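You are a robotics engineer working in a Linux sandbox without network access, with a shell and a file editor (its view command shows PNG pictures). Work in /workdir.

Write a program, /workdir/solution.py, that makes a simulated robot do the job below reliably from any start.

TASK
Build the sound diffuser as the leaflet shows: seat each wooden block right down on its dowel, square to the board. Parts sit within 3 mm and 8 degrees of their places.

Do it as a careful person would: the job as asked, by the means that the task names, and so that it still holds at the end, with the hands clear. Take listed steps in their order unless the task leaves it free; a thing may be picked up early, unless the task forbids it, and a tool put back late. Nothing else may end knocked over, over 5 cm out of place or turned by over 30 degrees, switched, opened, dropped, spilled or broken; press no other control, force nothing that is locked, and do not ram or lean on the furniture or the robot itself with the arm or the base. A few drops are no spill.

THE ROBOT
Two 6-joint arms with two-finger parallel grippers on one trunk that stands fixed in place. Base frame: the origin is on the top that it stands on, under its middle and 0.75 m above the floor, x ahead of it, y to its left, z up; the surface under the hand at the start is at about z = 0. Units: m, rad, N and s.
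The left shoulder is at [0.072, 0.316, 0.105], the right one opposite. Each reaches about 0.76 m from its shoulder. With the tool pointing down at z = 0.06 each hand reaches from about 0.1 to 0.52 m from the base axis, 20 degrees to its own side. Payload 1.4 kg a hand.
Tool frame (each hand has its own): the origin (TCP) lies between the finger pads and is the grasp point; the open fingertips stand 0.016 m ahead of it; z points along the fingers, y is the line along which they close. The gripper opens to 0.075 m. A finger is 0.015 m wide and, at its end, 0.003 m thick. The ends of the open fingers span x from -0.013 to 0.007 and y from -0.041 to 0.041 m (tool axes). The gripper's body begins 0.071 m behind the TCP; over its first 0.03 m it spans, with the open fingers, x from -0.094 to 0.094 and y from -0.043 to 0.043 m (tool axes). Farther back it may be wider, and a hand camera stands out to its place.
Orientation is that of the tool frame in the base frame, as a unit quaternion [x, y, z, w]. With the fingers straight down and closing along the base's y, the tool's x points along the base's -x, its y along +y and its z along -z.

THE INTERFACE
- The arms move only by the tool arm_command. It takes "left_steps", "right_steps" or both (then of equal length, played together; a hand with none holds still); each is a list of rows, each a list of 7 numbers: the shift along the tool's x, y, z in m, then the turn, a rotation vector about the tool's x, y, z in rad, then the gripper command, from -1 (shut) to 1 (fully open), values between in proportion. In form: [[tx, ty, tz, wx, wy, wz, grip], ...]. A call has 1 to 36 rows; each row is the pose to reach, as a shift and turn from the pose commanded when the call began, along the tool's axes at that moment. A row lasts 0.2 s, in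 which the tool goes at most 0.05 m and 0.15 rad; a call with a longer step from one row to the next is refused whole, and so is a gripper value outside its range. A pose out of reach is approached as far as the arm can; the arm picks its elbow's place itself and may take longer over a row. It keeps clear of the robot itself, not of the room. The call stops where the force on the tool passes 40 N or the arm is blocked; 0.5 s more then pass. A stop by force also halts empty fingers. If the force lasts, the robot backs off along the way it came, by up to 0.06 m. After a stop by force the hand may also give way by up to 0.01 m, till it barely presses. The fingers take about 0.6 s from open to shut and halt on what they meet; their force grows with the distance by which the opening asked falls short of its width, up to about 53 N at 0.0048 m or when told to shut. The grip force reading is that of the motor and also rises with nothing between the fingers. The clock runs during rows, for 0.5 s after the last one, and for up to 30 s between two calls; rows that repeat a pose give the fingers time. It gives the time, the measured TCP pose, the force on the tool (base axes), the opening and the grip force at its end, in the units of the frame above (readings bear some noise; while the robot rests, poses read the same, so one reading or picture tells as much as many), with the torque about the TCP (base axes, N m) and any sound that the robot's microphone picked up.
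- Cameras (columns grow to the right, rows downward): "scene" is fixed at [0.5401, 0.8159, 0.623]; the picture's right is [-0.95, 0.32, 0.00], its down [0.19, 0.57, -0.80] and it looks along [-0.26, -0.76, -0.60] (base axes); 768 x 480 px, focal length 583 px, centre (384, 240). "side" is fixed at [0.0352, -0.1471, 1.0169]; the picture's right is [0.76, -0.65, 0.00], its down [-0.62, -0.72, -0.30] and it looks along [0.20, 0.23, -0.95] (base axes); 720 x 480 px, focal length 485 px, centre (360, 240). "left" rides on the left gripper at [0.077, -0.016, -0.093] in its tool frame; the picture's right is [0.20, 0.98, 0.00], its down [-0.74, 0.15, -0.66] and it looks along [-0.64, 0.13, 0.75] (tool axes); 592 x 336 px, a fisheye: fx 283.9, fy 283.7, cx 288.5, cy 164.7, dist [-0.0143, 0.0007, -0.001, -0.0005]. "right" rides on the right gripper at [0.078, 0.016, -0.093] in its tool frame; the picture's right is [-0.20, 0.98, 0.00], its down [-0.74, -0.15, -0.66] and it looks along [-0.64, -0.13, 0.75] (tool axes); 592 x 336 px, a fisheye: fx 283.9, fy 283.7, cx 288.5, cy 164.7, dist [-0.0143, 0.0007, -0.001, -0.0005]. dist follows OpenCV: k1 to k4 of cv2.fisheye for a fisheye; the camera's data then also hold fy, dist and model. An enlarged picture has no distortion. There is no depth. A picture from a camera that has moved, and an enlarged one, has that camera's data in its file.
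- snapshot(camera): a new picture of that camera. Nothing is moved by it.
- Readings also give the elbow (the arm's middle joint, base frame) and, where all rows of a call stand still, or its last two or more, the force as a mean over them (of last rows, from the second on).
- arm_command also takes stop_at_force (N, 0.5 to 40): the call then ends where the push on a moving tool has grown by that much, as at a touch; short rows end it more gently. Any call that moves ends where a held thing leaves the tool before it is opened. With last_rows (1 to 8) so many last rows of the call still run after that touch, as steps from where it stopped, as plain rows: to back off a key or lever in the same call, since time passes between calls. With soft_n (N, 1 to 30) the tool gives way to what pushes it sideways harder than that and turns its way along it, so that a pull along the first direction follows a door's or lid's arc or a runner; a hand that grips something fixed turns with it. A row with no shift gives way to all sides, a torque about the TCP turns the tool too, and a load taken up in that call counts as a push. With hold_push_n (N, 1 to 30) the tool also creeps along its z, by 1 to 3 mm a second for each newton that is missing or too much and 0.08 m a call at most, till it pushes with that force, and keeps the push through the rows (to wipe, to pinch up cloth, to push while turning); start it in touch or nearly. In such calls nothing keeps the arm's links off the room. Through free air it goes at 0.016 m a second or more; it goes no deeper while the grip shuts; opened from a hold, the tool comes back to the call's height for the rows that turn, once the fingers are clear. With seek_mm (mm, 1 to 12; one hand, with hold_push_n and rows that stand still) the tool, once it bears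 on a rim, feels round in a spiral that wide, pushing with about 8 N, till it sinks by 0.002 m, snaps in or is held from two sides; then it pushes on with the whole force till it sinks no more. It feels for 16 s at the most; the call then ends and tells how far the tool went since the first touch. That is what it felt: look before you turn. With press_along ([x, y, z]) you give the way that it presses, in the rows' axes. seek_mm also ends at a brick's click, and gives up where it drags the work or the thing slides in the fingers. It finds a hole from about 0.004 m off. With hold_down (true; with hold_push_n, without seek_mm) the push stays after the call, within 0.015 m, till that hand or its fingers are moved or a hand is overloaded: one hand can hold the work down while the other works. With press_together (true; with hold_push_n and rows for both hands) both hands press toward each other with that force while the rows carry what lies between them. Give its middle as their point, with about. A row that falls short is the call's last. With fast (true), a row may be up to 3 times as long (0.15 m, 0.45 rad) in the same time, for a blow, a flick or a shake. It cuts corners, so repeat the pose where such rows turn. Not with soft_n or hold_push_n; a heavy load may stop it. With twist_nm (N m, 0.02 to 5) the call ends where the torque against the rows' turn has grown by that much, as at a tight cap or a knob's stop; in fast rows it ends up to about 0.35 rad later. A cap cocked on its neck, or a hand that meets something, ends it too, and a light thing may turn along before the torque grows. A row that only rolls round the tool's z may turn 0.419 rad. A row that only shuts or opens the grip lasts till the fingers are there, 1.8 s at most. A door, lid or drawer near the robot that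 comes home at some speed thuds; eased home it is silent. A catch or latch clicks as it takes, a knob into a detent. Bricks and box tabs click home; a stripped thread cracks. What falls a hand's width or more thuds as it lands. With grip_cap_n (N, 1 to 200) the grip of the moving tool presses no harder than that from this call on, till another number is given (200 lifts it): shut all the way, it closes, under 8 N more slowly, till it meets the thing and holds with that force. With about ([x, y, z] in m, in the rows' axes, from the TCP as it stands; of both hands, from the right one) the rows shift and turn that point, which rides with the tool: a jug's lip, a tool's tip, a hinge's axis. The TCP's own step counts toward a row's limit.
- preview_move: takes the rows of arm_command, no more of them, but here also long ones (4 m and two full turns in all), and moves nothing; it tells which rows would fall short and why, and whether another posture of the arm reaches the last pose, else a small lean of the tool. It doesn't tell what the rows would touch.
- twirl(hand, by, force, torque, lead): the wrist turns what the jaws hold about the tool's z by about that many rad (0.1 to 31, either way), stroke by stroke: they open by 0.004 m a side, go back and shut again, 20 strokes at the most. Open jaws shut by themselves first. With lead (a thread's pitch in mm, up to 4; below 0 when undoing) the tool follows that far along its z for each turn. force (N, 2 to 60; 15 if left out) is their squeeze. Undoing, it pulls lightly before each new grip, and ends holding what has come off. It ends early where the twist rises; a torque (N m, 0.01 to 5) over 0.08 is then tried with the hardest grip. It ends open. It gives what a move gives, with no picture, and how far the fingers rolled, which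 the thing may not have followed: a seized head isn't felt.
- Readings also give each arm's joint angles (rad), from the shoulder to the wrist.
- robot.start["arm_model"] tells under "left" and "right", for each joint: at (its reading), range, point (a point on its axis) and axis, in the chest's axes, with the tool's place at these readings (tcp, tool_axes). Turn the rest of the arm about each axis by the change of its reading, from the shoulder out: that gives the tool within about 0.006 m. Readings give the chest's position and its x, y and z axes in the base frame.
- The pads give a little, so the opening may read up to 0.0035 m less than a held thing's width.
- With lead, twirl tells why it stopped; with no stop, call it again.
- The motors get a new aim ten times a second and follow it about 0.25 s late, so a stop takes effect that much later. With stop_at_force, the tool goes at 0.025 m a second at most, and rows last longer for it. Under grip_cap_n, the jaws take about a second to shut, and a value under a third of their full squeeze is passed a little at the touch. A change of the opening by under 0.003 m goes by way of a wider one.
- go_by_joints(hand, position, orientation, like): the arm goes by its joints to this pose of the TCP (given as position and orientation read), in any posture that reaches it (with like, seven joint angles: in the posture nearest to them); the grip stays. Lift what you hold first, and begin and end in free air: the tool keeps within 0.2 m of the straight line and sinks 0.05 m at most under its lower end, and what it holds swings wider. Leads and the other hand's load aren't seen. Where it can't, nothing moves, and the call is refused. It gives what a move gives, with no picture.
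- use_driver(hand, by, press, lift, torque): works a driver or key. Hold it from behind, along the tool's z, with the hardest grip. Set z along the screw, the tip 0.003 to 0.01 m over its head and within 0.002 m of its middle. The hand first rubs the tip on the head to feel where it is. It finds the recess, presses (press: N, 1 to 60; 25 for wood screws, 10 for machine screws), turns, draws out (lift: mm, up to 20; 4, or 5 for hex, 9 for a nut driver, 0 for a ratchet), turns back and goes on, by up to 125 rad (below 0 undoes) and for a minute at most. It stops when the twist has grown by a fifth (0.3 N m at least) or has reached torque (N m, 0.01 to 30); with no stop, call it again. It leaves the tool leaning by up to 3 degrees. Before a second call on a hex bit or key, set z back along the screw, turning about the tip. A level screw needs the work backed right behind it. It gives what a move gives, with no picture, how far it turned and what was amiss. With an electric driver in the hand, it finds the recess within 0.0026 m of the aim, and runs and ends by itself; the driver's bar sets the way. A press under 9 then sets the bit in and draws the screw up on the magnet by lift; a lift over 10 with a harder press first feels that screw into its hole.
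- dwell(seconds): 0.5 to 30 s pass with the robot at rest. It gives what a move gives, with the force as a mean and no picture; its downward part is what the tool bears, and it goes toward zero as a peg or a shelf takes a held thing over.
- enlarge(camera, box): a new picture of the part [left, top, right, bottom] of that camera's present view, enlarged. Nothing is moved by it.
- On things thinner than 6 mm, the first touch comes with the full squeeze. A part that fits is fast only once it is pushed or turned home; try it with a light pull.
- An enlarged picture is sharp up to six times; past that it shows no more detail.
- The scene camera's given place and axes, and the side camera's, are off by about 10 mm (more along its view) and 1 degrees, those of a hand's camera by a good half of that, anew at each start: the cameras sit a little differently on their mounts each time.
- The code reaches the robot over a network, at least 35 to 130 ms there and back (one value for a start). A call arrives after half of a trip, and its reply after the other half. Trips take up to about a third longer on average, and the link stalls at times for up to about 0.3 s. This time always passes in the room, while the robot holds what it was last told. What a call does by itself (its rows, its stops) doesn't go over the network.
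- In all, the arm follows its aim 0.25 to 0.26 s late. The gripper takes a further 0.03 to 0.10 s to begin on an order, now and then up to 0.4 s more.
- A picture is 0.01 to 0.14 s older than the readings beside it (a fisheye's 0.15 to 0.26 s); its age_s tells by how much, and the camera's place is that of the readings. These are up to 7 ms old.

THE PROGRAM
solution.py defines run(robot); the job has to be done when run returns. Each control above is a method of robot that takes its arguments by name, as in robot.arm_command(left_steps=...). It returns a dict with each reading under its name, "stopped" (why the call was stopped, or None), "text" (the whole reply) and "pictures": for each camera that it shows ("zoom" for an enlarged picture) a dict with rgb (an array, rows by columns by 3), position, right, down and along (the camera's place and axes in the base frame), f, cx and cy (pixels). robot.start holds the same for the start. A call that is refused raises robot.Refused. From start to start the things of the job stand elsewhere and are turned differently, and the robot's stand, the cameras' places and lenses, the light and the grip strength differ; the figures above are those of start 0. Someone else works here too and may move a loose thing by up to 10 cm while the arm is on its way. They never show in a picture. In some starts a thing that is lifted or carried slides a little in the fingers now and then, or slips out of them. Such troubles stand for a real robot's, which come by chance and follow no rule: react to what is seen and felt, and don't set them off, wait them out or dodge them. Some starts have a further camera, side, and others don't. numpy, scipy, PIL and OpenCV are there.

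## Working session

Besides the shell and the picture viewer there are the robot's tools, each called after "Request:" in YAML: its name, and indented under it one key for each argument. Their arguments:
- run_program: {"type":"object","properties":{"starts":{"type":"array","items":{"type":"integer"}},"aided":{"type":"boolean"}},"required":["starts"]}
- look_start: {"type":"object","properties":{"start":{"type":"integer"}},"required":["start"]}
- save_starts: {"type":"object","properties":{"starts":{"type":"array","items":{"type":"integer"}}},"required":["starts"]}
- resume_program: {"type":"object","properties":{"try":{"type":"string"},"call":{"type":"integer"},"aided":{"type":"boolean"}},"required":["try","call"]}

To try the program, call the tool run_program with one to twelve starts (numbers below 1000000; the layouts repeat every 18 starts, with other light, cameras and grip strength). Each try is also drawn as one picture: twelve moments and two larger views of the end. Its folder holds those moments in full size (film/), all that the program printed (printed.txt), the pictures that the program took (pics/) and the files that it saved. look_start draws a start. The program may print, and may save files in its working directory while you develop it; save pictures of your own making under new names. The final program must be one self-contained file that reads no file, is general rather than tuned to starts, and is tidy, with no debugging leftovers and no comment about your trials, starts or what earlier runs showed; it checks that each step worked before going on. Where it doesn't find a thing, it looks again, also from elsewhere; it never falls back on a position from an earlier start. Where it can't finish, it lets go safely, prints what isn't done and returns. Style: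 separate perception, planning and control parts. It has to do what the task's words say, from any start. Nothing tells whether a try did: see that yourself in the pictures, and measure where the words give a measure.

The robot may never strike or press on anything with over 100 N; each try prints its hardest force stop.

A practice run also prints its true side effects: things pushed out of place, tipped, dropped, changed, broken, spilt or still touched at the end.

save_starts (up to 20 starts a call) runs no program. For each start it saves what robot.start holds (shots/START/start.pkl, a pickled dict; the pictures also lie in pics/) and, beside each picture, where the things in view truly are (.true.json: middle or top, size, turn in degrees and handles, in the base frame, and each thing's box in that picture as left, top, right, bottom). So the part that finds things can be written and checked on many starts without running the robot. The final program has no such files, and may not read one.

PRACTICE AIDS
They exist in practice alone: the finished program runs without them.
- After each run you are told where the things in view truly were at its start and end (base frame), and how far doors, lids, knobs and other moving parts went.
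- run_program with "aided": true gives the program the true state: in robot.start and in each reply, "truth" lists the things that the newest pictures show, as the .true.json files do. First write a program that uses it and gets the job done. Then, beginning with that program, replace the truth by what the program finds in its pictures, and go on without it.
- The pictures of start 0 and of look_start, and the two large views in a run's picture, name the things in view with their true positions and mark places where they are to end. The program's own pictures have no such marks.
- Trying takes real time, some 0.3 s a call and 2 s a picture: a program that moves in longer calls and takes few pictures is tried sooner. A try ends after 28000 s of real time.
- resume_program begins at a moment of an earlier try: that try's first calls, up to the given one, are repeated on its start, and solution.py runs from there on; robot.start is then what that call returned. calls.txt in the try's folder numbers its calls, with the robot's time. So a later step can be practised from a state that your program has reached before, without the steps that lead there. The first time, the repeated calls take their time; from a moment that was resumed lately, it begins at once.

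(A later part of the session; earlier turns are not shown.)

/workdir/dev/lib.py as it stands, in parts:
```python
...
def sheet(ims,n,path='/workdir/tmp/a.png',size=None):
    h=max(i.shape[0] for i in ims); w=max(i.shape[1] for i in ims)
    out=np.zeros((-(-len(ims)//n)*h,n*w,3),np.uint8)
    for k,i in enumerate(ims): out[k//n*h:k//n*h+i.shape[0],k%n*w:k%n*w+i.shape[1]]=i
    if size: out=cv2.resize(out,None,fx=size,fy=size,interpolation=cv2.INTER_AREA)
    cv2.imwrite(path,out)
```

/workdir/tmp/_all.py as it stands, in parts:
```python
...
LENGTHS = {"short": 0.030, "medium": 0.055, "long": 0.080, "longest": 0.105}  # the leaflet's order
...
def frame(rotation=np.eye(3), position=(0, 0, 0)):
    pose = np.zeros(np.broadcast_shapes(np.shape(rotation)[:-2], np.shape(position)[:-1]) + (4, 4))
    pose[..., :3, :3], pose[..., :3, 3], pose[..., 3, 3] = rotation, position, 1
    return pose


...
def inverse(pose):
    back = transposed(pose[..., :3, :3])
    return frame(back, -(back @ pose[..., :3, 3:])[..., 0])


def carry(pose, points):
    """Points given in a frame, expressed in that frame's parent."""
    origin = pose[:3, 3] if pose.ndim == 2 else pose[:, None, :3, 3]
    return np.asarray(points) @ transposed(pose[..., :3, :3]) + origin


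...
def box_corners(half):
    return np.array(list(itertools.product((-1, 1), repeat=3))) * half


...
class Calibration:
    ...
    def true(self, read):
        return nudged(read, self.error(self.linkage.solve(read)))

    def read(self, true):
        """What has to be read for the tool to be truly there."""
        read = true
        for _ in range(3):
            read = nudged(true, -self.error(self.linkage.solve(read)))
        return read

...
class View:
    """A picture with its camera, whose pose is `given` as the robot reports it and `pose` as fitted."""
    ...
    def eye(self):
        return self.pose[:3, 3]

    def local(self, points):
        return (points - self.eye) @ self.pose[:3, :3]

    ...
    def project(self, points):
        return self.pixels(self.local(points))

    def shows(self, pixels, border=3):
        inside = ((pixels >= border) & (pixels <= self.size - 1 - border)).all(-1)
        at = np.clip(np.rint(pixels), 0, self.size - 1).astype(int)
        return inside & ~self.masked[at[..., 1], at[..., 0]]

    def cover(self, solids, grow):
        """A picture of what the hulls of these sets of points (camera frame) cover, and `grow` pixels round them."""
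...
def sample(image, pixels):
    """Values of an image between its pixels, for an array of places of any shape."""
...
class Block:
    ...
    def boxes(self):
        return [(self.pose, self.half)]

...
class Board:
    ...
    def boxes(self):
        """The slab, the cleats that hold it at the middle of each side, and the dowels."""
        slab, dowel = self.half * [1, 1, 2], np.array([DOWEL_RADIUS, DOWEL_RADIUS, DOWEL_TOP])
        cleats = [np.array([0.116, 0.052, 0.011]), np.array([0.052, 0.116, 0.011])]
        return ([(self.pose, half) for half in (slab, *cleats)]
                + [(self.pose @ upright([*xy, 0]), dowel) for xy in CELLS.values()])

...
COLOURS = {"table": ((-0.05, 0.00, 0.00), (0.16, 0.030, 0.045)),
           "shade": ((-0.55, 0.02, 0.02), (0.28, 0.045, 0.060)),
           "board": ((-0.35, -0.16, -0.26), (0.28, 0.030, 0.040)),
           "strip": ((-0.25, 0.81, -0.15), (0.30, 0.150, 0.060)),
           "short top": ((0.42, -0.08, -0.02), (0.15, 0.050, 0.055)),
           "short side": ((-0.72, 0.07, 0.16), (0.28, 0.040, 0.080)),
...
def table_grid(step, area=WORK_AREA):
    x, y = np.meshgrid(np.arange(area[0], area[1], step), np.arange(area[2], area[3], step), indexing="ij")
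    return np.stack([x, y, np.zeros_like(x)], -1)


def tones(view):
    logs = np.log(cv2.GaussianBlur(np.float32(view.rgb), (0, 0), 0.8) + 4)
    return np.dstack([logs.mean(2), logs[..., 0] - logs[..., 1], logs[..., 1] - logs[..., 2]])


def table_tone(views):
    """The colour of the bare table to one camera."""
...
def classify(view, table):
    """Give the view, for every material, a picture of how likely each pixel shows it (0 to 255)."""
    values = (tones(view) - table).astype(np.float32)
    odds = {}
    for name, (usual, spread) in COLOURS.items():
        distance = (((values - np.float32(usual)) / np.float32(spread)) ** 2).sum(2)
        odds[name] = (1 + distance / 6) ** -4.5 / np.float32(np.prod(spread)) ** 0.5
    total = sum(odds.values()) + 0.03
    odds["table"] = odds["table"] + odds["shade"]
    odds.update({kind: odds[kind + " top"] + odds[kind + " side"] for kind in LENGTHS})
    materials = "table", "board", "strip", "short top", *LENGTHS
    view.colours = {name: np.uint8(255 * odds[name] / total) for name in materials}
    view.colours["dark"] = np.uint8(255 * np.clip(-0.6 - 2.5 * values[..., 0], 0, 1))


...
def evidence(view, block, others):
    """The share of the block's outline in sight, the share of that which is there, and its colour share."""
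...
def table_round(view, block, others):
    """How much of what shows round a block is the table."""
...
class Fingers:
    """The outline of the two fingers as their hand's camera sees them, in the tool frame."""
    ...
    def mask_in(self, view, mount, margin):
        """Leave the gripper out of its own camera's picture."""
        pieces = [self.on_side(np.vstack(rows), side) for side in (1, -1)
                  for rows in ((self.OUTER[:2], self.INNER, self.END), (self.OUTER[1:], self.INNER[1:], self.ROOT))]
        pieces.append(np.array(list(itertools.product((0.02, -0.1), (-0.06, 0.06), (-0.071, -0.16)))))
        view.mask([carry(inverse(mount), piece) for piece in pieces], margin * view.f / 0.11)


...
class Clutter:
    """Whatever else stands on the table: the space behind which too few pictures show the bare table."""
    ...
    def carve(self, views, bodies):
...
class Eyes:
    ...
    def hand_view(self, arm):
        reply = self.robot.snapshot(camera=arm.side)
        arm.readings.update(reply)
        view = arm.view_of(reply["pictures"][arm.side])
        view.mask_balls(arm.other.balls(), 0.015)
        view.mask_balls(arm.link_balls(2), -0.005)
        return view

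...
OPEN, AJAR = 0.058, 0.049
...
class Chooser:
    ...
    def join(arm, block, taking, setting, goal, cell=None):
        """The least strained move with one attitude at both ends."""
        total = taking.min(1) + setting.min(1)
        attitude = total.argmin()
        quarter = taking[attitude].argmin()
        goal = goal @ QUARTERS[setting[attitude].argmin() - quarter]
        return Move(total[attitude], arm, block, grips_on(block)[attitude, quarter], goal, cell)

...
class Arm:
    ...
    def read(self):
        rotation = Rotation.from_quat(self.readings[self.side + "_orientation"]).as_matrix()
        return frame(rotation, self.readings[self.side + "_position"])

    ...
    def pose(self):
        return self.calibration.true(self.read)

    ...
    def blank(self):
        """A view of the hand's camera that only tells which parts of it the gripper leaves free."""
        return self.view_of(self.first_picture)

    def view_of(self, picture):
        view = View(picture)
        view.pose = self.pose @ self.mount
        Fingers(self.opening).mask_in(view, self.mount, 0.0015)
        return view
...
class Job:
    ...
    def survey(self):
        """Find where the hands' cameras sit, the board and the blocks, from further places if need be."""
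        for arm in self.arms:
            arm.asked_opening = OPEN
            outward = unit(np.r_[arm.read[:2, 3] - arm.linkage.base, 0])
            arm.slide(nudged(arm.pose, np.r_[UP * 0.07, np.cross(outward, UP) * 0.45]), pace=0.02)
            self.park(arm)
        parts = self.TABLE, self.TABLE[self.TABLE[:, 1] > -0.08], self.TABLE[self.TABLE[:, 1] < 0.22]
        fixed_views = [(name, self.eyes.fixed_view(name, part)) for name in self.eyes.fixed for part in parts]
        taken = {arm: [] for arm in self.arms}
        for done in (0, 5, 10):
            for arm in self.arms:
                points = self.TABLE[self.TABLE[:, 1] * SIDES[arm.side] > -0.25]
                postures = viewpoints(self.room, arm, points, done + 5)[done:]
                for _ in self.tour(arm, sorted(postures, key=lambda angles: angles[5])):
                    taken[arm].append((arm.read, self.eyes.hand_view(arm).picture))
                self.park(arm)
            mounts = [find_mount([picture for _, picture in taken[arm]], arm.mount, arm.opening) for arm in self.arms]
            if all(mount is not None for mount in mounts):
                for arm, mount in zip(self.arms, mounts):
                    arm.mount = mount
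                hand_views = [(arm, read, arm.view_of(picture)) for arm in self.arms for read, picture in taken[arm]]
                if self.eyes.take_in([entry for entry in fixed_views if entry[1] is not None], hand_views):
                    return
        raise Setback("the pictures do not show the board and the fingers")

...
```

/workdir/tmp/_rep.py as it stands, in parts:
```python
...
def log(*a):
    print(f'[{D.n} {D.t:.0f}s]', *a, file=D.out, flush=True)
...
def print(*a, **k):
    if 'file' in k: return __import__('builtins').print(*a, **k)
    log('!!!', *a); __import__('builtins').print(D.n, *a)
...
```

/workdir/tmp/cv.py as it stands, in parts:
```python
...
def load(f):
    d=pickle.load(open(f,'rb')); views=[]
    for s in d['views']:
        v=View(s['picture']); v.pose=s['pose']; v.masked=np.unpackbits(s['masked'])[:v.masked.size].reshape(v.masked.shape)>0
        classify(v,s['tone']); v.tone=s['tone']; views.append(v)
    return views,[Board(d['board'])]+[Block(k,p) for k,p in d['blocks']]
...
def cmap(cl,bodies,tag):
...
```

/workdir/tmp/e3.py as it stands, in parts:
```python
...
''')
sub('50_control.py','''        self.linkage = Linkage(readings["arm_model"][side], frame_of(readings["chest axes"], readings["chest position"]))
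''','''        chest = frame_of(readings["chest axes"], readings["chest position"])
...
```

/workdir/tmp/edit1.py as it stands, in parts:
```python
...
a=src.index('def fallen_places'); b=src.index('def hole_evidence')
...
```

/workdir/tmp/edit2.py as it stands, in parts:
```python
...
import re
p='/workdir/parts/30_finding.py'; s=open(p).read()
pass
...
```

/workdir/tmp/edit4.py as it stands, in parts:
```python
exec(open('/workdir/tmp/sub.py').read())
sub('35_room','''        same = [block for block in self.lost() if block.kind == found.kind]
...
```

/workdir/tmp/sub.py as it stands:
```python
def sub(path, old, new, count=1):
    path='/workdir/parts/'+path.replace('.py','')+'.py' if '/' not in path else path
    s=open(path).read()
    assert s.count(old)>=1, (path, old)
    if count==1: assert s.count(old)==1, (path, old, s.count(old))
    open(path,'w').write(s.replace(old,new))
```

View /workdir/tmp/a.png

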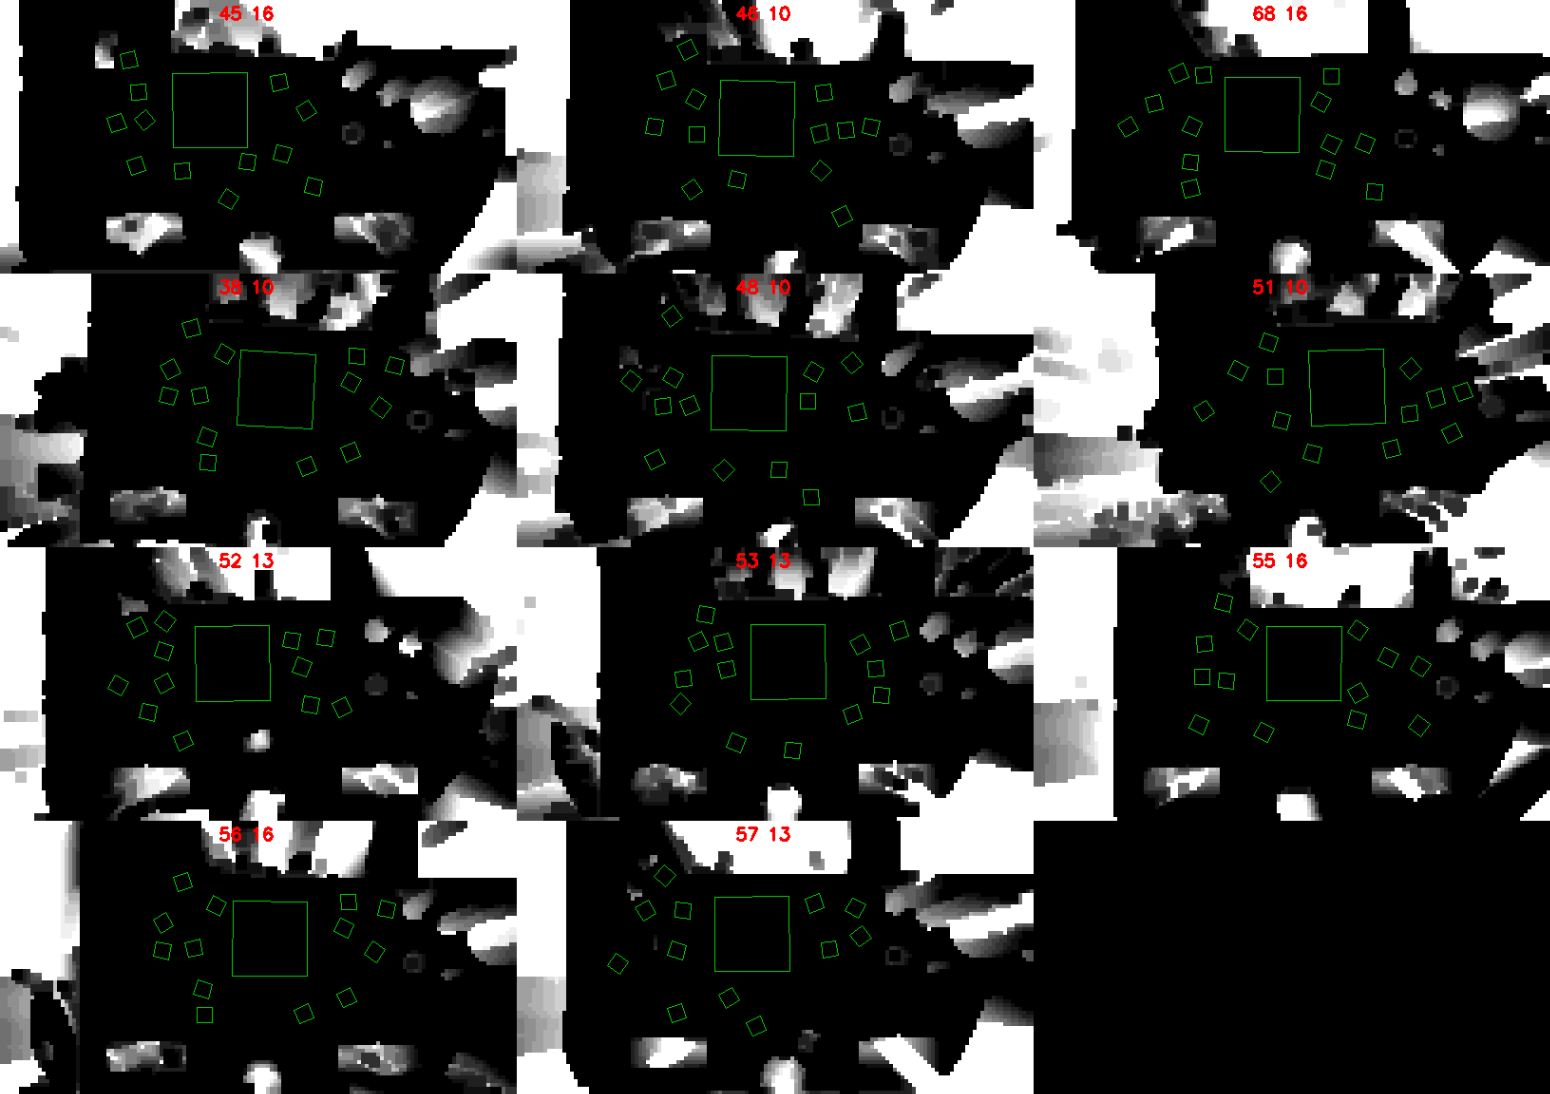

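```bash
cd /workdir && python3 -c "
exec(open('tmp/cv.py').read())
for f in sorted(glob.glob('tmp/carve/*.pkl')):
    views,bodies=load(f); T=[];L=[]
    xb,yb=bodies[0].pose[:2,3]
    for v in views:
        if v.fisheye is None: continue
        val=tones(v)-v.tone
        cov=v.cover([v.local(carry(b.boxes[0][0],box_corners(b.boxes[0][1]*1.2))) for b in bodies],4)
        rough = cv2.morphologyEx(np.log(v.smooth + 15), cv2.MORPH_GRADIENT, np.ones((5, 5))).max(2) > 0.22
        for out,P in ((T,table_grid(.004,(.13,.45,yb-.3,yb+.3))),(L,table_grid(.004,(xb+.18,xb+.3,yb-.12,yb+.12)))):
            px=v.project(P.reshape(-1,3)); ok=v.shows(px)&(sample(cov,px)==0)&(sample(np.uint8(rough),px)==0); out.append(sample(val,px[ok]))
    T=np.vstack(T);L=np.vstack(L); B=T[T[:,0]>.12]; L=L[L[:,0]>-.3]
    q=lambda a: ' '.join(str(np.percentile(a[:,k],[2,50,98]).round(2)) for k in range(3))
    print(f[-6:-4],'bright %.2f'%(len(B)/len(T)),q(B),'| paper',q(L))
"
```

```text
45 bright 0.60 [0.12 0.23 0.39] [-0.1  -0.04  0.02] [-0.13 -0.03  0.05] | paper [-0.22  0.45  0.56] [-0.31 -0.12  0.04] [-0.21 -0.16  0.05]
46 bright 0.85 [0.13 0.3  0.53] [-0.07 -0.04  0.01] [-0.11 -0.03  0.06] | paper [-0.05  0.58  0.7 ] [-0.3  -0.14  0.07] [-0.2  -0.18  0.08]
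68 bright 0.74 [0.13 0.24 0.43] [-0.12 -0.07 -0.04] [-0.14 -0.06  0.01] | paper [0.   0.5  0.61] [-0.2  -0.17 -0.02] [-0.23 -0.21  0.01]
38 bright 0.90 [0.14 0.33 0.55] [-0.07 -0.03  0.  ] [-0.07  0.03  0.11] | paper [0.06 0.58 0.71] [-0.15 -0.14  0.06] [-0.16 -0.13  0.11]
48 bright 0.32 [0.12 0.2  0.35] [-0.06 -0.04  0.01] [-0.07 -0.02  0.05] | paper [-0.18  0.37  0.49] [-0.28 -0.13  0.05] [-0.17 -0.15  0.08]
51 bright 0.92 [0.15 0.32 0.6 ] [-0.07  0.01  0.05] [-0.09  0.02  0.09] | paper [0.11 0.6  0.7 ] [-0.2  -0.1   0.06] [-0.18 -0.15  0.09]
52 bright 0.79 [0.13 0.26 0.46] [-0.17 -0.05  0.04] [-0.17 -0.04  0.06] | paper [-0.01  0.48  0.56] [-0.21 -0.12 -0.06] [-0.25 -0.18 -0.1 ]
53 bright 0.90 [0.14 0.32 0.58] [-0.07 -0.03  0.01] [-0.08  0.01  0.08] | paper [0.13 0.58 0.75] [-0.2  -0.14  0.01] [-0.16 -0.14  0.08]
55 bright 0.97 [0.17 0.42 0.64] [-0.14 -0.09 -0.05] [-0.14 -0.05  0.02] | paper [-0.21  0.69  0.8 ] [-0.71 -0.2   0.3 ] [-0.24 -0.2   0.16]
56 bright 0.88 [0.13 0.32 0.54] [-0.07 -0.01  0.04] [-0.1  -0.01  0.07] | paper [0.09 0.56 0.65] [-0.15 -0.14  0.04] [-0.2  -0.17  0.05]
57 bright 0.95 [0.16 0.37 0.57] [-0.16 -0.11 -0.07] [-0.18 -0.11 -0.03] | paper [0.11 0.63 0.69] [-0.24 -0.22 -0.02] [-0.28 -0.26 -0.01]
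```

```bash
cd /workdir && python3 -c "
exec(open('tmp/cv.py').read())
views,bodies=load('tmp/carve/023_start57.pkl'); ims=[]
for v in views:
    px=v.project(table_grid(0.01, (0.06, 0.48, -0.36, 0.40))); val=sample(tones(v),px[v.shows(px)])
    ok=(np.abs(val - [4.8, 0.27, 0.33]) < [0.9, 0.17, 0.22]).all(1)
    print(v.tone, len(val), '%.2f'%ok.mean(), np.median(val,0), np.median(val[ok],0))
    ims.append(cv2.resize(v.rgb[...,::-1],(384,225),interpolation=cv2.INTER_AREA))
sheet(ims,4)
"
```

```text
[5.    0.205 0.26 ] 2024 0.66 [4.933 0.198 0.248] [5.009 0.205 0.262]
[5.    0.205 0.26 ] 2025 0.65 [5.    0.195 0.245] [5.075 0.201 0.258]
[5.    0.205 0.26 ] 2025 0.65 [4.897 0.2   0.25 ] [4.974 0.208 0.262]
[4.7  0.27 0.3 ] 1664 0.60 [4.887 0.179 0.216] [4.986 0.189 0.242]
[4.7  0.27 0.3 ] 1430 0.63 [4.923 0.164 0.192] [5.023 0.181 0.226]
[4.7  0.27 0.3 ] 1489 0.67 [4.955 0.159 0.174] [5.058 0.17  0.197]
[4.7  0.27 0.3 ] 2420 0.74 [4.868 0.152 0.197] [4.917 0.159 0.214]
[4.7  0.27 0.3 ] 1686 0.70 [4.893 0.141 0.174] [4.989 0.149 0.189]
[4.7  0.27 0.3 ] 1554 0.68 [4.912 0.132 0.147] [4.98  0.138 0.165]
[4.7  0.27 0.3 ] 1549 0.67 [4.978 0.137 0.162] [5.032 0.15  0.187]
[4.7  0.27 0.3 ] 153 0.54 [4.782 0.147 0.143] [5.184 0.15  0.161]
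[4.7  0.27 0.3 ] 1629 0.81 [4.997 0.186 0.241] [5.022 0.188 0.245]
[4.7  0.27 0.3 ] 1069 0.87 [4.87  0.158 0.21 ] [4.886 0.159 0.213]
```

View /workdir/tmp/a.png

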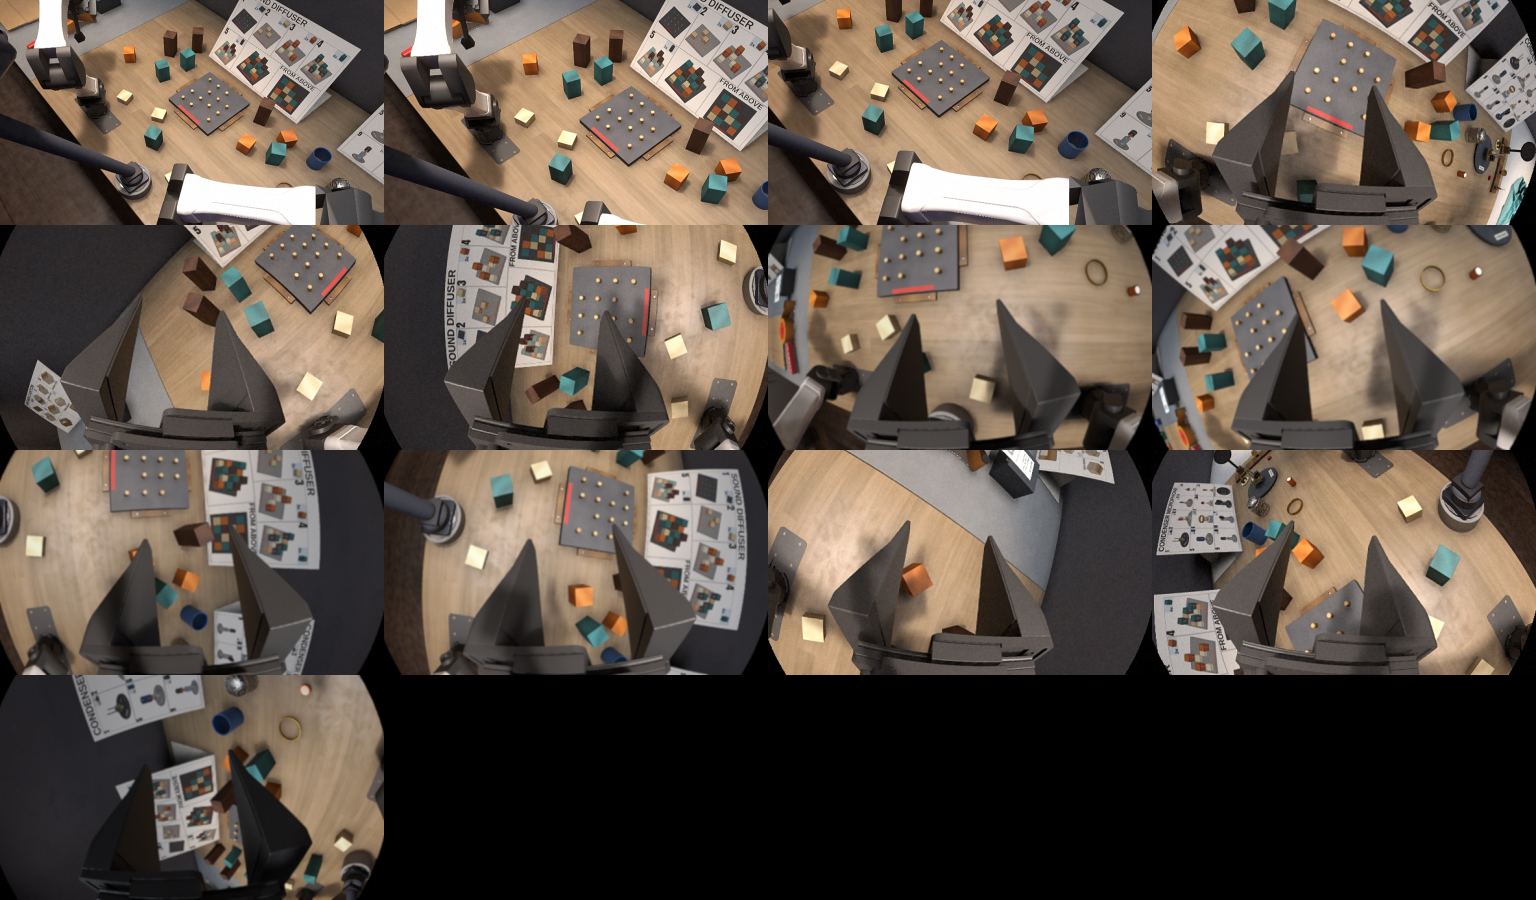

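```bash
cd /workdir && cat > tmp/tone2.py <<'E'
exec(open('/workdir/tmp/cv.py').read())
import collections
def side_of(v,run):
    return 'left' if v.eye[1]>0 else 'right'
def true_tones(run):
    st,rec=pickle.load(open(f'/workdir/runs/{run}/rec.pkl','rb')); by=collections.defaultdict(list)
    for n,k,r in rec[:75]:
        if n=='snapshot' and len(by[k['camera']])<5:
            v=View(r['pictures'][k['camera']]); m=inverse(frame(Rotation.from_quat(st[k['camera']+'_orientation']).as_matrix(),st[k['camera']+'_position']))@View(st['pictures'][k['camera']]).given
            Fingers(OPEN).mask_in(v,m,.003); by[k['camera']].append(v)
    return {s:table_tone(vs) for s,vs in by.items()}, {tuple(np.round(r['pictures'][k['camera']]['position'],4)):k['camera'] for n,k,r in rec if n=='snapshot'}
if __name__=='__main__':
  S=collections.defaultdict(list); ims=[]; TT={}
  for f in sorted(glob.glob('/workdir/tmp/carve/*.pkl')):
    run=os.path.basename(f)[:-4]; tt,who=true_tones(run); TT[run]=tt,who; print(run,tt)
    views,bodies=load(f)
    for mode in (0,1):
        for v in views:
            if v.fisheye is None: continue
            if mode: classify(v,tt[who[tuple(np.round(v.picture['position'],4))]])
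            for b in bodies[1:]:
                o=[x for x in bodies if x is not b]; i,s,c=evidence(v,b,o)
                if i>.6 and s>.7: S[b.kind,mode].append(c); S['round',mode].append(table_round(v,b,o))
    c=Clutter(); c.carve(views,bodies); ims.append(cmap(c,bodies,f[-6:-4]+' %d'%len(views)))
  for k in sorted(S): print(k,len(S[k]),np.percentile(S[k],[2,10,50]))
  sheet(ims,3,size=.95)
E
python3 tmp/tone2.py
```

```text
022_start45 {'left': array([4.727, 0.228, 0.267]), 'right': array([4.752, 0.264, 0.305])}
022_start46 {'left': array([4.859, 0.243, 0.283]), 'right': array([4.937, 0.246, 0.288])}
022_start68 {'left': array([4.834, 0.205, 0.259]), 'right': array([4.832, 0.212, 0.262])}
023_start38 {'left': array([4.925, 0.251, 0.317]), 'right': array([4.935, 0.241, 0.34 ])}
023_start48 {'left': array([4.673, 0.276, 0.322]), 'right': array([4.686, 0.264, 0.311])}
023_start51 {'left': array([4.993, 0.241, 0.284]), 'right': array([4.945, 0.293, 0.328])}
023_start52 {'left': array([4.816, 0.192, 0.249]), 'right': array([4.846, 0.267, 0.289])}
023_start53 {'left': array([5.012, 0.246, 0.314]), 'right': array([4.867, 0.252, 0.325])}
023_start55 {'left': array([5.06 , 0.197, 0.259]), 'right': array([5.039, 0.187, 0.268])}
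023_start56 {'left': array([4.958, 0.287, 0.32 ]), 'right': array([4.909, 0.251, 0.299])}
023_start57 {'left': array([5.02 , 0.183, 0.23 ]), 'right': array([4.948, 0.153, 0.195])}
('long', 0) 207 [0.891 0.93  0.976]
('long', 1) 207 [0.903 0.941 0.979]
('longest', 0) 129 [0.399 0.612 0.799]
('longest', 1) 129 [0.762 0.843 0.913]
('medium', 0) 144 [0.29  0.805 0.954]
('medium', 1) 144 [0.612 0.887 0.961]
('round', 0) 600 [0.008 0.056 0.668]
('round', 1) 600 [0.437 0.673 0.916]
('short', 0) 120 [0.386 0.537 0.823]
('short', 1) 120 [0.373 0.747 0.87 ]
```

View /workdir/tmp/a.png

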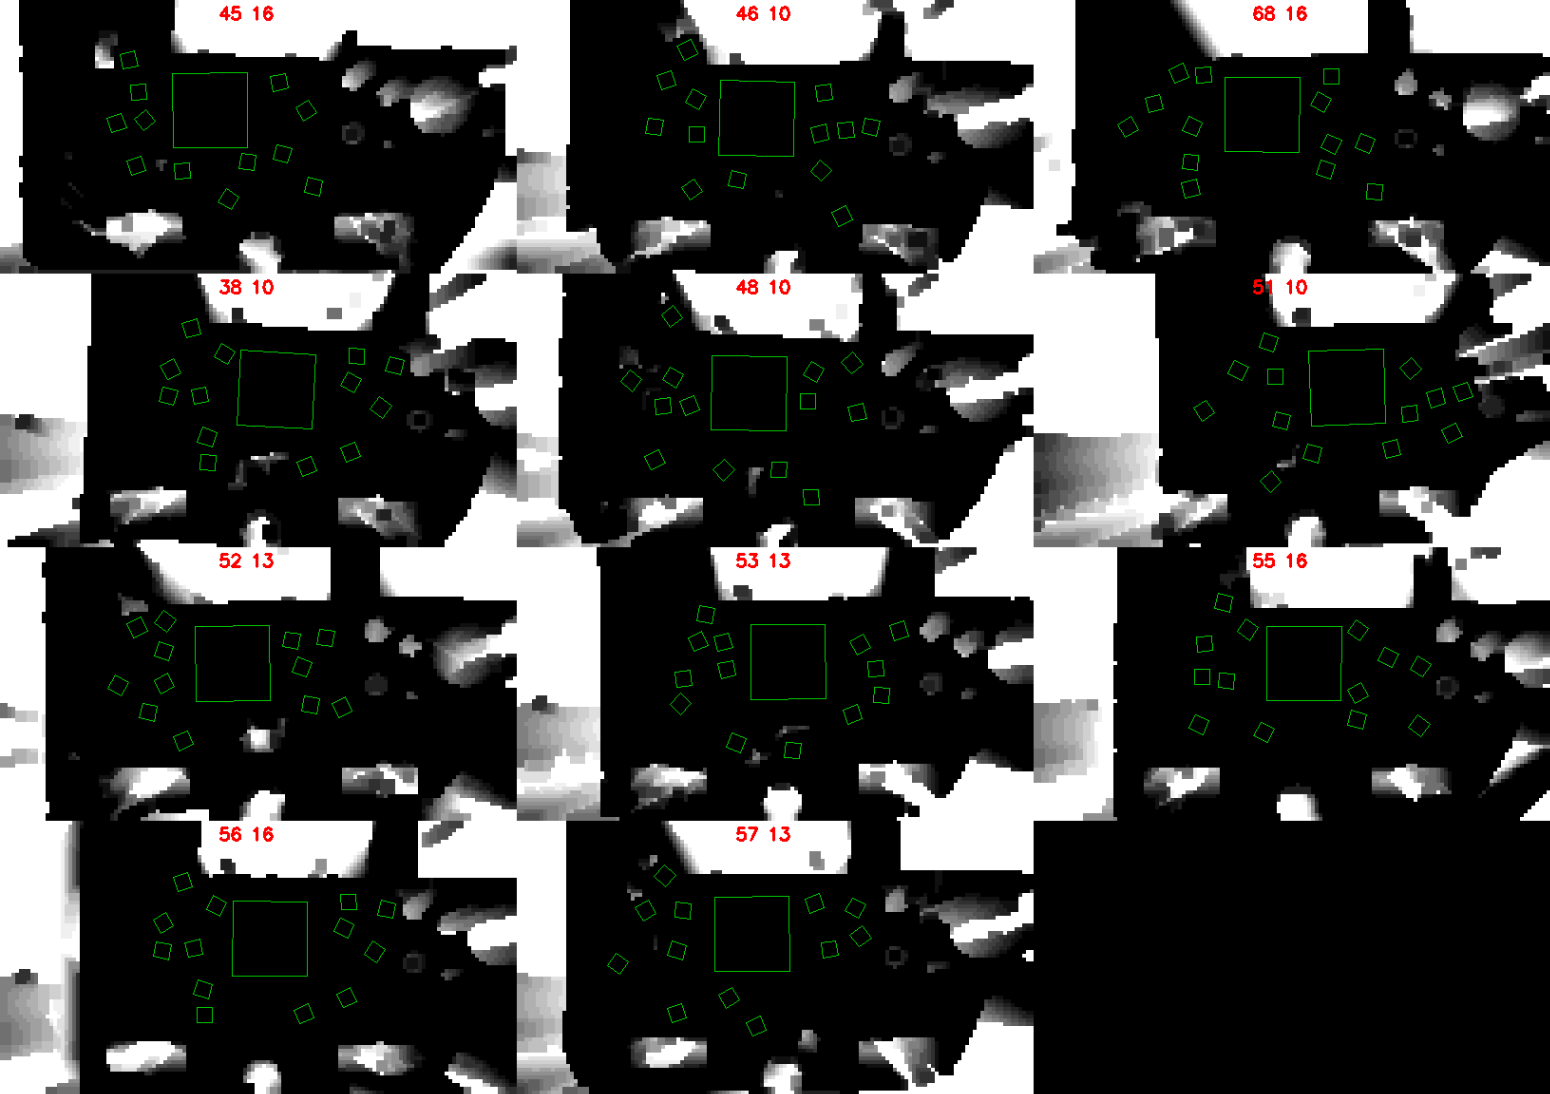

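```bash
cd /workdir && python3 - <<'E'
exec(open('/workdir/tmp/sub.py').read())
sub('50_control','''        return self.view_of(self.first_picture)

    def view_of(self, picture):
        view = View(picture)
        view.pose = self.pose @ self.mount
''','''        return self.view_of(self.first_picture, self.read)

    def view_of(self, picture, read):
        """The view of a picture that was taken at this reading."""
        view = View(picture)
        view.pose = self.calibration.true(read) @ self.mount
''')
sub('37_eyes','view = arm.view_of(reply["pictures"][arm.side])','view = arm.view_of(reply["pictures"][arm.side], arm.read)')
sub('60_job','''                hand_views = [(arm, read, arm.view_of(picture)) for arm in self.arms for read, picture in taken[arm]]
''','''                hand_views = [(arm, read, arm.view_of(picture, read))
                              for arm in self.arms for read, picture in taken[arm]]
''')
E
cat > tmp/tone3.py <<'E'
__name__='m'
exec(open('/workdir/tmp/tone2.py').read())
COLOURS['paper']=((0.3,-0.11,-0.15),(0.25,0.03,0.035))
S=collections.defaultdict(list); ims=[]
for f in sorted(glob.glob('/workdir/tmp/carve/*.pkl')):
    run=os.path.basename(f)[:-4]; tt,who=true_tones(run)
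    views,bodies=load(f)
    for v in views:
        if v.fisheye is not None: classify(v,tt[who[tuple(np.round(v.picture['position'],4))]])
        v.colours['table']=cv2.add(v.colours['table'],v.colours['short top'])
        if v.fisheye is None: continue
        for b in bodies[1:]:
            o=[x for x in bodies if x is not b]; i,s,c=evidence(v,b,o)
            if i>.6 and s>.7: S[b.kind].append(c); S['round'].append(table_round(v,b,o))
    c=Clutter(); c.carve(views,bodies); ims.append(cmap(c,bodies,f[-6:-4]+' %d'%len(views)))
for k in sorted(S): print(k,len(S[k]),np.percentile(S[k],[2,10,50]))
sheet(ims,3,size=.8)
E
python3 tmp/tone3.py
```

```text
long 207 [0.903 0.94  0.978]
longest 129 [0.762 0.843 0.913]
medium 144 [0.612 0.887 0.961]
round 600 [0.695 0.84  0.948]
short 120 [0.369 0.635 0.829]
```

View /workdir/tmp/a.png

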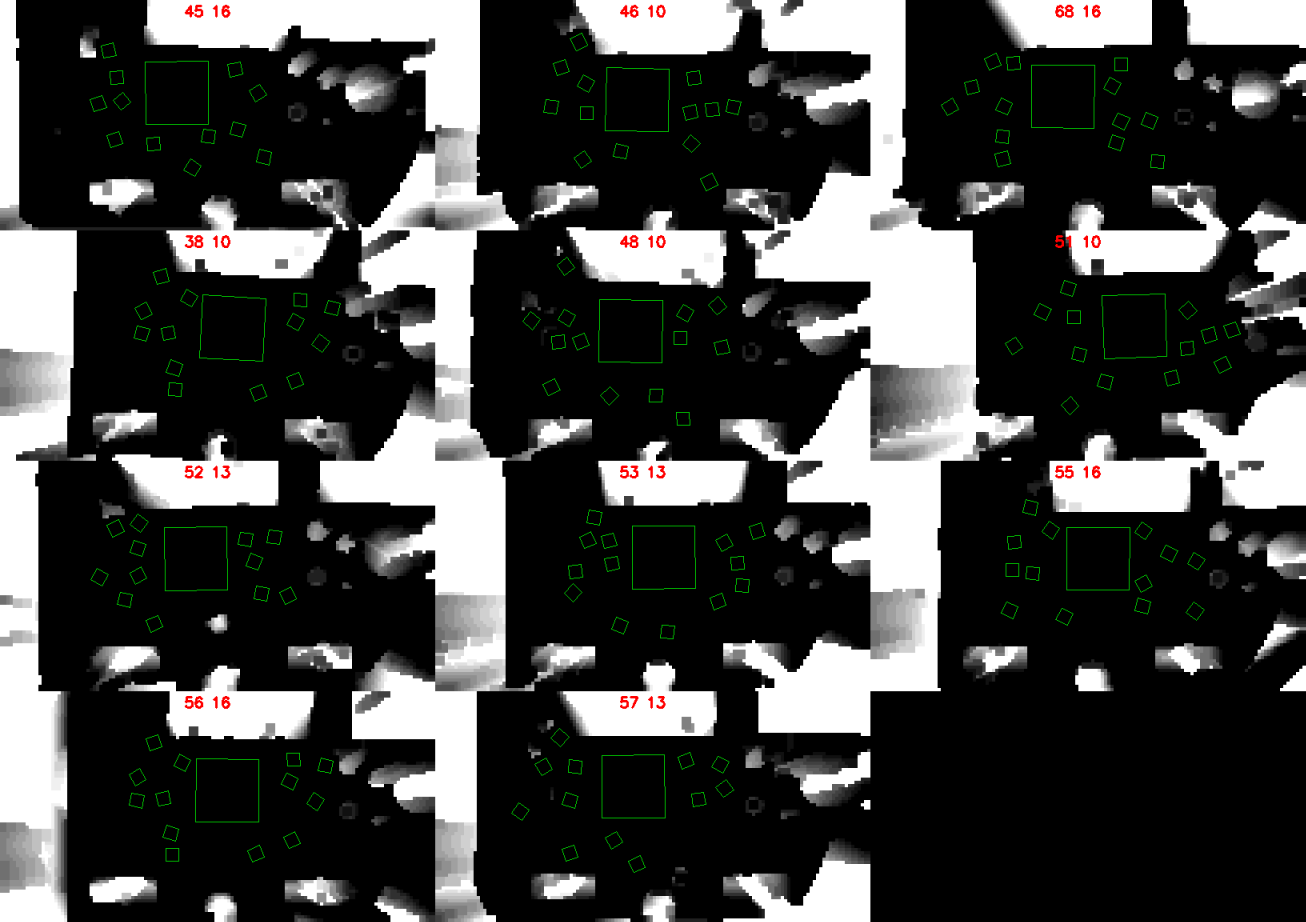

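```bash
cd /workdir && python3 - <<'E'
exec(open('/workdir/tmp/sub.py').read())
sub('30_finding','''           "board": ((''','''           "paper": ((0.30, -0.11, -0.15), (0.25, 0.030, 0.035)),
           "board": ((''')
sub('30_finding','''    total = sum(odds.values()) + 0.03
    odds["table"] = odds["table"] + odds["shade"]
    odds.update({kind: odds[kind + " top"] + odds[kind + " side"] for kind in LENGTHS})
    materials = "table", "board", "strip", "short top", *LENGTHS
    view.colours = {name: np.uint8(255 * odds[name] / total) for name in materials}
''','''    paper = odds.pop("paper")
    total = sum(odds.values()) + 0.03
    odds.update({kind: odds[kind + " top"] + odds[kind + " side"] for kind in LENGTHS})
    view.colours = {name: np.uint8(255 * odds[name] / total) for name in ("board", "strip", "short top", *LENGTHS)}
    glare = odds["short top"]  # the table looks as pale where the lamps shine back from it
    view.colours["table"] = np.uint8(255 * (odds["table"] + odds["shade"] + glare) / (total + paper))
''')
E
grep -n '"table"' parts/*.py | cut -c1-150; ls -t tmp/*.py | head -30; python3 -c "
import pickle; C=pickle.load(open('tmp/fall.pkl','rb')); print(type(C),len(C)); print(list(C.items())[:2] if isinstance(C,dict) else C[:2])"
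```

```text
parts/30_finding.py:9:COLOURS = {"table": ((-0.05, 0.00, 0.00), (0.16, 0.030, 0.045)),
parts/30_finding.py:58:    view.colours["table"] = np.uint8(255 * (odds["table"] + odds["shade"] + glare) / (total + paper))
parts/30_finding.py:190:    return float(likelihood(view, "table", points)[clear].mean()) if clear.sum() > 3 else 1.0
parts/35_room.py:29:            bare = cv2.erode(view.colours["table"] * ~rough, np.ones((2, 2)))
tmp/_all.py
tmp/tone3.py
tmp/tone2.py
tmp/cv.py
tmp/carve_dump.py
tmp/r38.py
tmp/room38.py
tmp/side2.py
tmp/side.py
tmp/_rep.py
tmp/r52.py
tmp/q.py
tmp/edit4.py
tmp/edit3.py
tmp/edit2.py
tmp/sub.py
tmp/fe3.py
tmp/fe2.py
tmp/edit1.py
tmp/fe4.py
tmp/fe1.py
tmp/fe.py
tmp/mkfall.py
tmp/e3.py
tmp/e2.py
tmp/probefit2.py
tmp/probefit.py
tmp/probe.py
tmp/e1.py
tmp/ghost.py
<class 'list'> 131
[('runs/013_start23/fallen213.pkl', 'medium', [(array([0.38522007, 0.24030284, 0.02      ]), 93.0, 90)], None, array([0.2510079 , 0.4910079 , 0.03544012, 0.27544012]), 5), ('runs/013_start23/fallen239.pkl', 'medium', [(array([0.38522007, 0.24030284, 0.02      ]), 93.0, 90)], array([[ 0.99464185,  0.07956807, -0.06600386,  0.38686127],
       [ 0.06377454,  0.0302435 ,  0.99750596,  0.24066166],
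       [ 0.08136581, -0.99637054,  0.02500704,  0.01994484],
       [ 0.        ,  0.        ,  0.        ,  1.        ]]), array([0.26603328, 0.50603328, 0.09484074, 0.33484074]), 5)]
```

```bash
cd /workdir && (OMP_NUM_THREADS=1 python3 tmp/plan.py 0 1 2 3 4 5 6 7 8 > tmp/p1.txt & OMP_NUM_THREADS=1 python3 tmp/plan.py 9 10 11 12 13 14 15 16 17 > tmp/p2.txt; wait); cat tmp/p1.txt tmp/p2.txt | cut -c1-230
```

```text
0 13 5s gap 13 l18:0.1/12 l18:0.1/22 l-20:4.5/23 l18:0.0/12 l18:0.0/23 r18:0.0/12 l18:0.1/12 l18:0.0/22 l18:0.1/23 l0:1.6/12 l26:0.1/13 l18:0.3/23 l18:0.0/23 171
1 13 4s gap 12 l18:0.1/13 l18:0.1/11 r10:0.6/11 l26:0.1/13 r18:0.0/12 r18:0.0/11 l26:0.1/12 r18:0.0/12 r18:0.1/11 l18:0.0/12 l41:1.1/12 r18:0.3/12 l26:0.1/12 171
2 13 4s gap 9 r18:0.1/12 l18:0.1/11 r18:0.1/12 r26:0.2/11 l26:0.1/13 r18:0.0/12 l18:0.1/12 r18:0.0/13 r18:0.1/11 l18:0.0/12 l41:1.1/22 r18:0.3/11 l26:0.1/12 170
3 13 5s gap 9 l10:0.1/12 l18:0.1/12 l-20:7.1/22 l18:0.1/12 l18:0.0/23 r18:0.1/12 l18:0.0/13 l18:0.0/13 r18:0.1/11 l18:0.0/13 l26:0.1/13 r26:0.5/11 l18:0.0/12 170
4 13 6s gap 12 r26:0.2/13 l10:0.1/11 l18R:0.0/23 l0:1.0/11 l18:0.0/12 l18:0.0/22 r18:0.0/12 l18:0.0/13 l18:0.0/13 l18:0.1/12 r18:0.0/12 l26:0.2/13 r26:0.5/11 l18:0.0/12 171
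5 13 5s gap 12 l18:0.1/11 l18:0.1/22 l-20:5.2/22 l18:0.0/12 l26:0.2/23 r34:1.8/12 l18:0.0/13 l18:0.0/13 l18:0.1/13 r18:0.0/13 l26:0.1/13 r26:0.5/12 l18:0.0/12 170
6 13 4s gap 12 l10:0.1/13 r18:0.2/11 l18:0.1/12 l18:0.0/12 l18:0.0/13 r18:0.0/12 l18:0.0/13 l18:0.0/13 l18:0.1/13 r18:0.0/12 l26:0.1/12 r26:0.5/11 l18:0.0/12 170
7 13 5s gap 11 l18:0.1/12 l18:0.1/32 l0:0.6/33 l18:0.0/12 l18:0.0/22 l18:0.0/11 l18:0.1/13 l18:0.0/12 l18:0.1/23 l18:0.0/23 l26:0.1/13 l18:0.3/23 l18:0.0/13 171
8 13 5s gap 11 l18:0.1/12 l26:0.3/12 l-20:3.0/32 l34:0.6/22 l18:0.0/23 r34:0.8/11 l18:0.0/12 l18:0.0/15 r26:0.2/11 l18:0.0/13 l18:0.0/13 r34:1.1/11 l18:0.0/12 170
9 13 4s gap 10 l18:0.1/22 l18:0.1/11 l34:0.8/22 l18:0.0/22 l18:0.0/11 r18:0.0/11 l18:0.0/13 l18:0.0/13 l18:0.1/12 l18:0.0/12 l26:0.8/13 r34:0.9/11 l18:0.0/12 171
10 13 5s gap 8 l18:0.1/11 l10:1.0/22 l-10:1.7/32 l18:0.0/12 l18:0.0/23 r18:0.1/13 l18:0.0/12 l18:0.0/13 l18:0.1/13 r18:0.0/12 l34:0.5/13 r26:0.5/11 l18:0.0/12 171
11 13 6s gap 12 r18:0.1/12 l18:0.1/11 l-30R:12.5/22 l18:0.1/22 l18:0.0/12 l0:1.7/13 r18:0.0/12 l18:0.0/13 l18:0.0/13 l18:0.1/23 r18:0.0/13 l26:0.1/13 r26:0.5/12 l18:0.0/12 171
12 13 4s gap 10 l18:0.1/22 l18:0.1/11 l-10:2.0/23 l26:0.1/12 l18:0.0/23 r34:0.6/12 l18:0.0/13 l18:0.0/13 r18:0.1/11 l18:0.0/13 l34:0.5/13 r26:0.5/12 l18:0.0/12 172
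13 13 5s gap 9 l26:0.6/12 r26:2.4/32 r18:0.1/12 l18:0.0/12 l18:0.0/13 r18:0.0/12 l18:0.0/12 l18:0.0/13 r18:0.1/11 l18:0.0/13 l26:0.1/13 r18:0.3/11 l18:0.1/13 172
14 13 4s gap 10 l18:0.1/11 r10:1.6/12 l-10:3.7/21 l18:0.0/12 l18:0.0/33 r18:0.0/11 l18:0.0/12 l34:1.5/13 r18:0.1/11 l18:0.0/13 l26:0.1/13 r26:0.5/11 l18:0.0/12 171
15 13 4s gap 11 r18:0.1/13 r18:0.2/22 l18:0.1/13 r18:0.0/12 l18:0.0/13 r18:0.0/13 r26:0.1/11 r10:0.1/12 r18:0.1/23 r18:0.0/12 r41:1.2/13 r18:0.3/21 l34:1.2/12 171
16 13 4s gap 12 l0:1.0/11 r18:0.2/13 l10:0.5/13 l26:0.5/13 l18:0.0/23 r18:0.0/12 l18:0.0/13 l18:0.0/13 l18:0.1/12 l18:0.0/13 l26:0.1/13 r26:0.5/12 l18:0.0/12 171
17 13 7s gap 7 l26:0.6/13 r18:0.1/11 r18R:0.0/12 r34:1.0/12 r26:0.3/22 r18:0.0/12 l18:0.0/13 l18:0.1/12 r18:0.0/13 r18:0.1/12 l10:0.1/13 l41:1.1/13 r18:0.3/11 l26:0.1/12 170
```

```bash
cd /workdir && cat tmp/mkfall.py; cat tmp/fe3.py
```

```text
exec(open('/workdir/dev/lib.py').read())
import re
out=[]
for run in sorted({os.path.dirname(f) for f in glob.glob('runs/*/fallen*.pkl')}):
    n=int(run.split('start')[1]); i=n%18
    tb=upright([.32 if i==13 else .37,YB[i],0])
    try: start,rec=pickle.load(open(run+'/rec.pkl','rb')); truths=[r.get('truth') for _,_,r in rec]; del rec,start
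    except Exception as e: truths=None; print(run,e)
    for f in sorted(glob.glob(run+'/fallen*.pkl'),key=lambda f:int(re.findall(r'(\d+)\.pkl',f)[0])):
        d=pickle.load(open(f,'rb')); k=int(re.findall(r'(\d+)\.pkl',f)[0])
        T=d['board']@inverse(tb)
        ts=list(d['truth'])
        if truths:
            for tr in truths[max(k-9,0):k][::-1]: ts+=[t for t in tr or [] if t['name'].startswith(d['kind']+' w')]
        c=[]
        for t in ts:
            p=carry(T,np.array(t['centre']))
            if any(norm(b[:3,3]-p)<.015 for _,b in d['blocks']) or any(norm(p-q[0])<.004 for q in c): continue
            c.append((p,t['yaw'],t.get('tilt',0)))
        out.append((f,d['kind'],c,d['found'],d['area'],len(d['views'])))
        a=d['area']
        print(f[5:],d['kind'],len(d['views']),[(np.round(p*1000).astype(int).tolist(),t,bool(a[0]<p[0]<a[1] and a[2]<p[1]<a[3])) for p,y,t in c],'found',None if d['found'] is None else round(1000*min([norm(d['found'][:3,3]-p) for p,_,_ in c]+[.999])))
pickle.dump(out,open('tmp/fall.pkl','wb'))
exec(open('/workdir/tmp/fe.py').read())
res={**pickle.load(open('tmp/cands0.pkl','rb')),**pickle.load(open('tmp/cands1.pkl','rb'))}
def right(pose,c):
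    t=np.degrees(lean_of(pose)); 
    return any(norm(pose[:3,3]-p)<.007 and min(abs(t-tt),abs(180-t-tt))<7 for p,y,tt in c)
def desc(x):
    ev=np.array(x['ev']); w=ev[:,0]*np.minimum(1,np.array(x['size'])/30)
    return 'c%.2f w%.1f s%.2f col%.2f tab%.2f'%(sum(x['credits']),w.sum(),ev[:,1]@w/max(w.sum(),1e-6),ev[:,2]@w/max(w.sum(),1e-6),np.array(x['table'])@w/max(w.sum(),1e-6))
for f,kind,c,found,area,n in CASES:
    cs,t=res[f]
    good=[x for x in cs if right(x['pose'],c)]; bad=[x for x in cs if not right(x['pose'],c)]
    g=max(good,key=lambda x:sum(x['credits']),default=None); b=max(bad,key=lambda x:sum(x['credits']),default=None)
    if g or b and sum(b['credits'])>.3 or (c and any(area[0]<p[0]<area[1] and area[2]<p[1]<area[3] for p,_,_ in c)):
        near=b and any(norm(b['pose'][:3,3]-p)<.04 for p,_,_ in c)
        print(f[5:-4].replace('_start','/').replace('fallen',''),kind,[t for _,_,t in c],'+',desc(g) if g else 'NONE',('| %s '%('near' if near else 'FAR')+desc(b)) if b and sum(b['credits'])>.3 else '','WRONG' if b and sum(b['credits'])>max(.5,sum(g['credits']) if g else 0) else '','%.0fs'%t)
```

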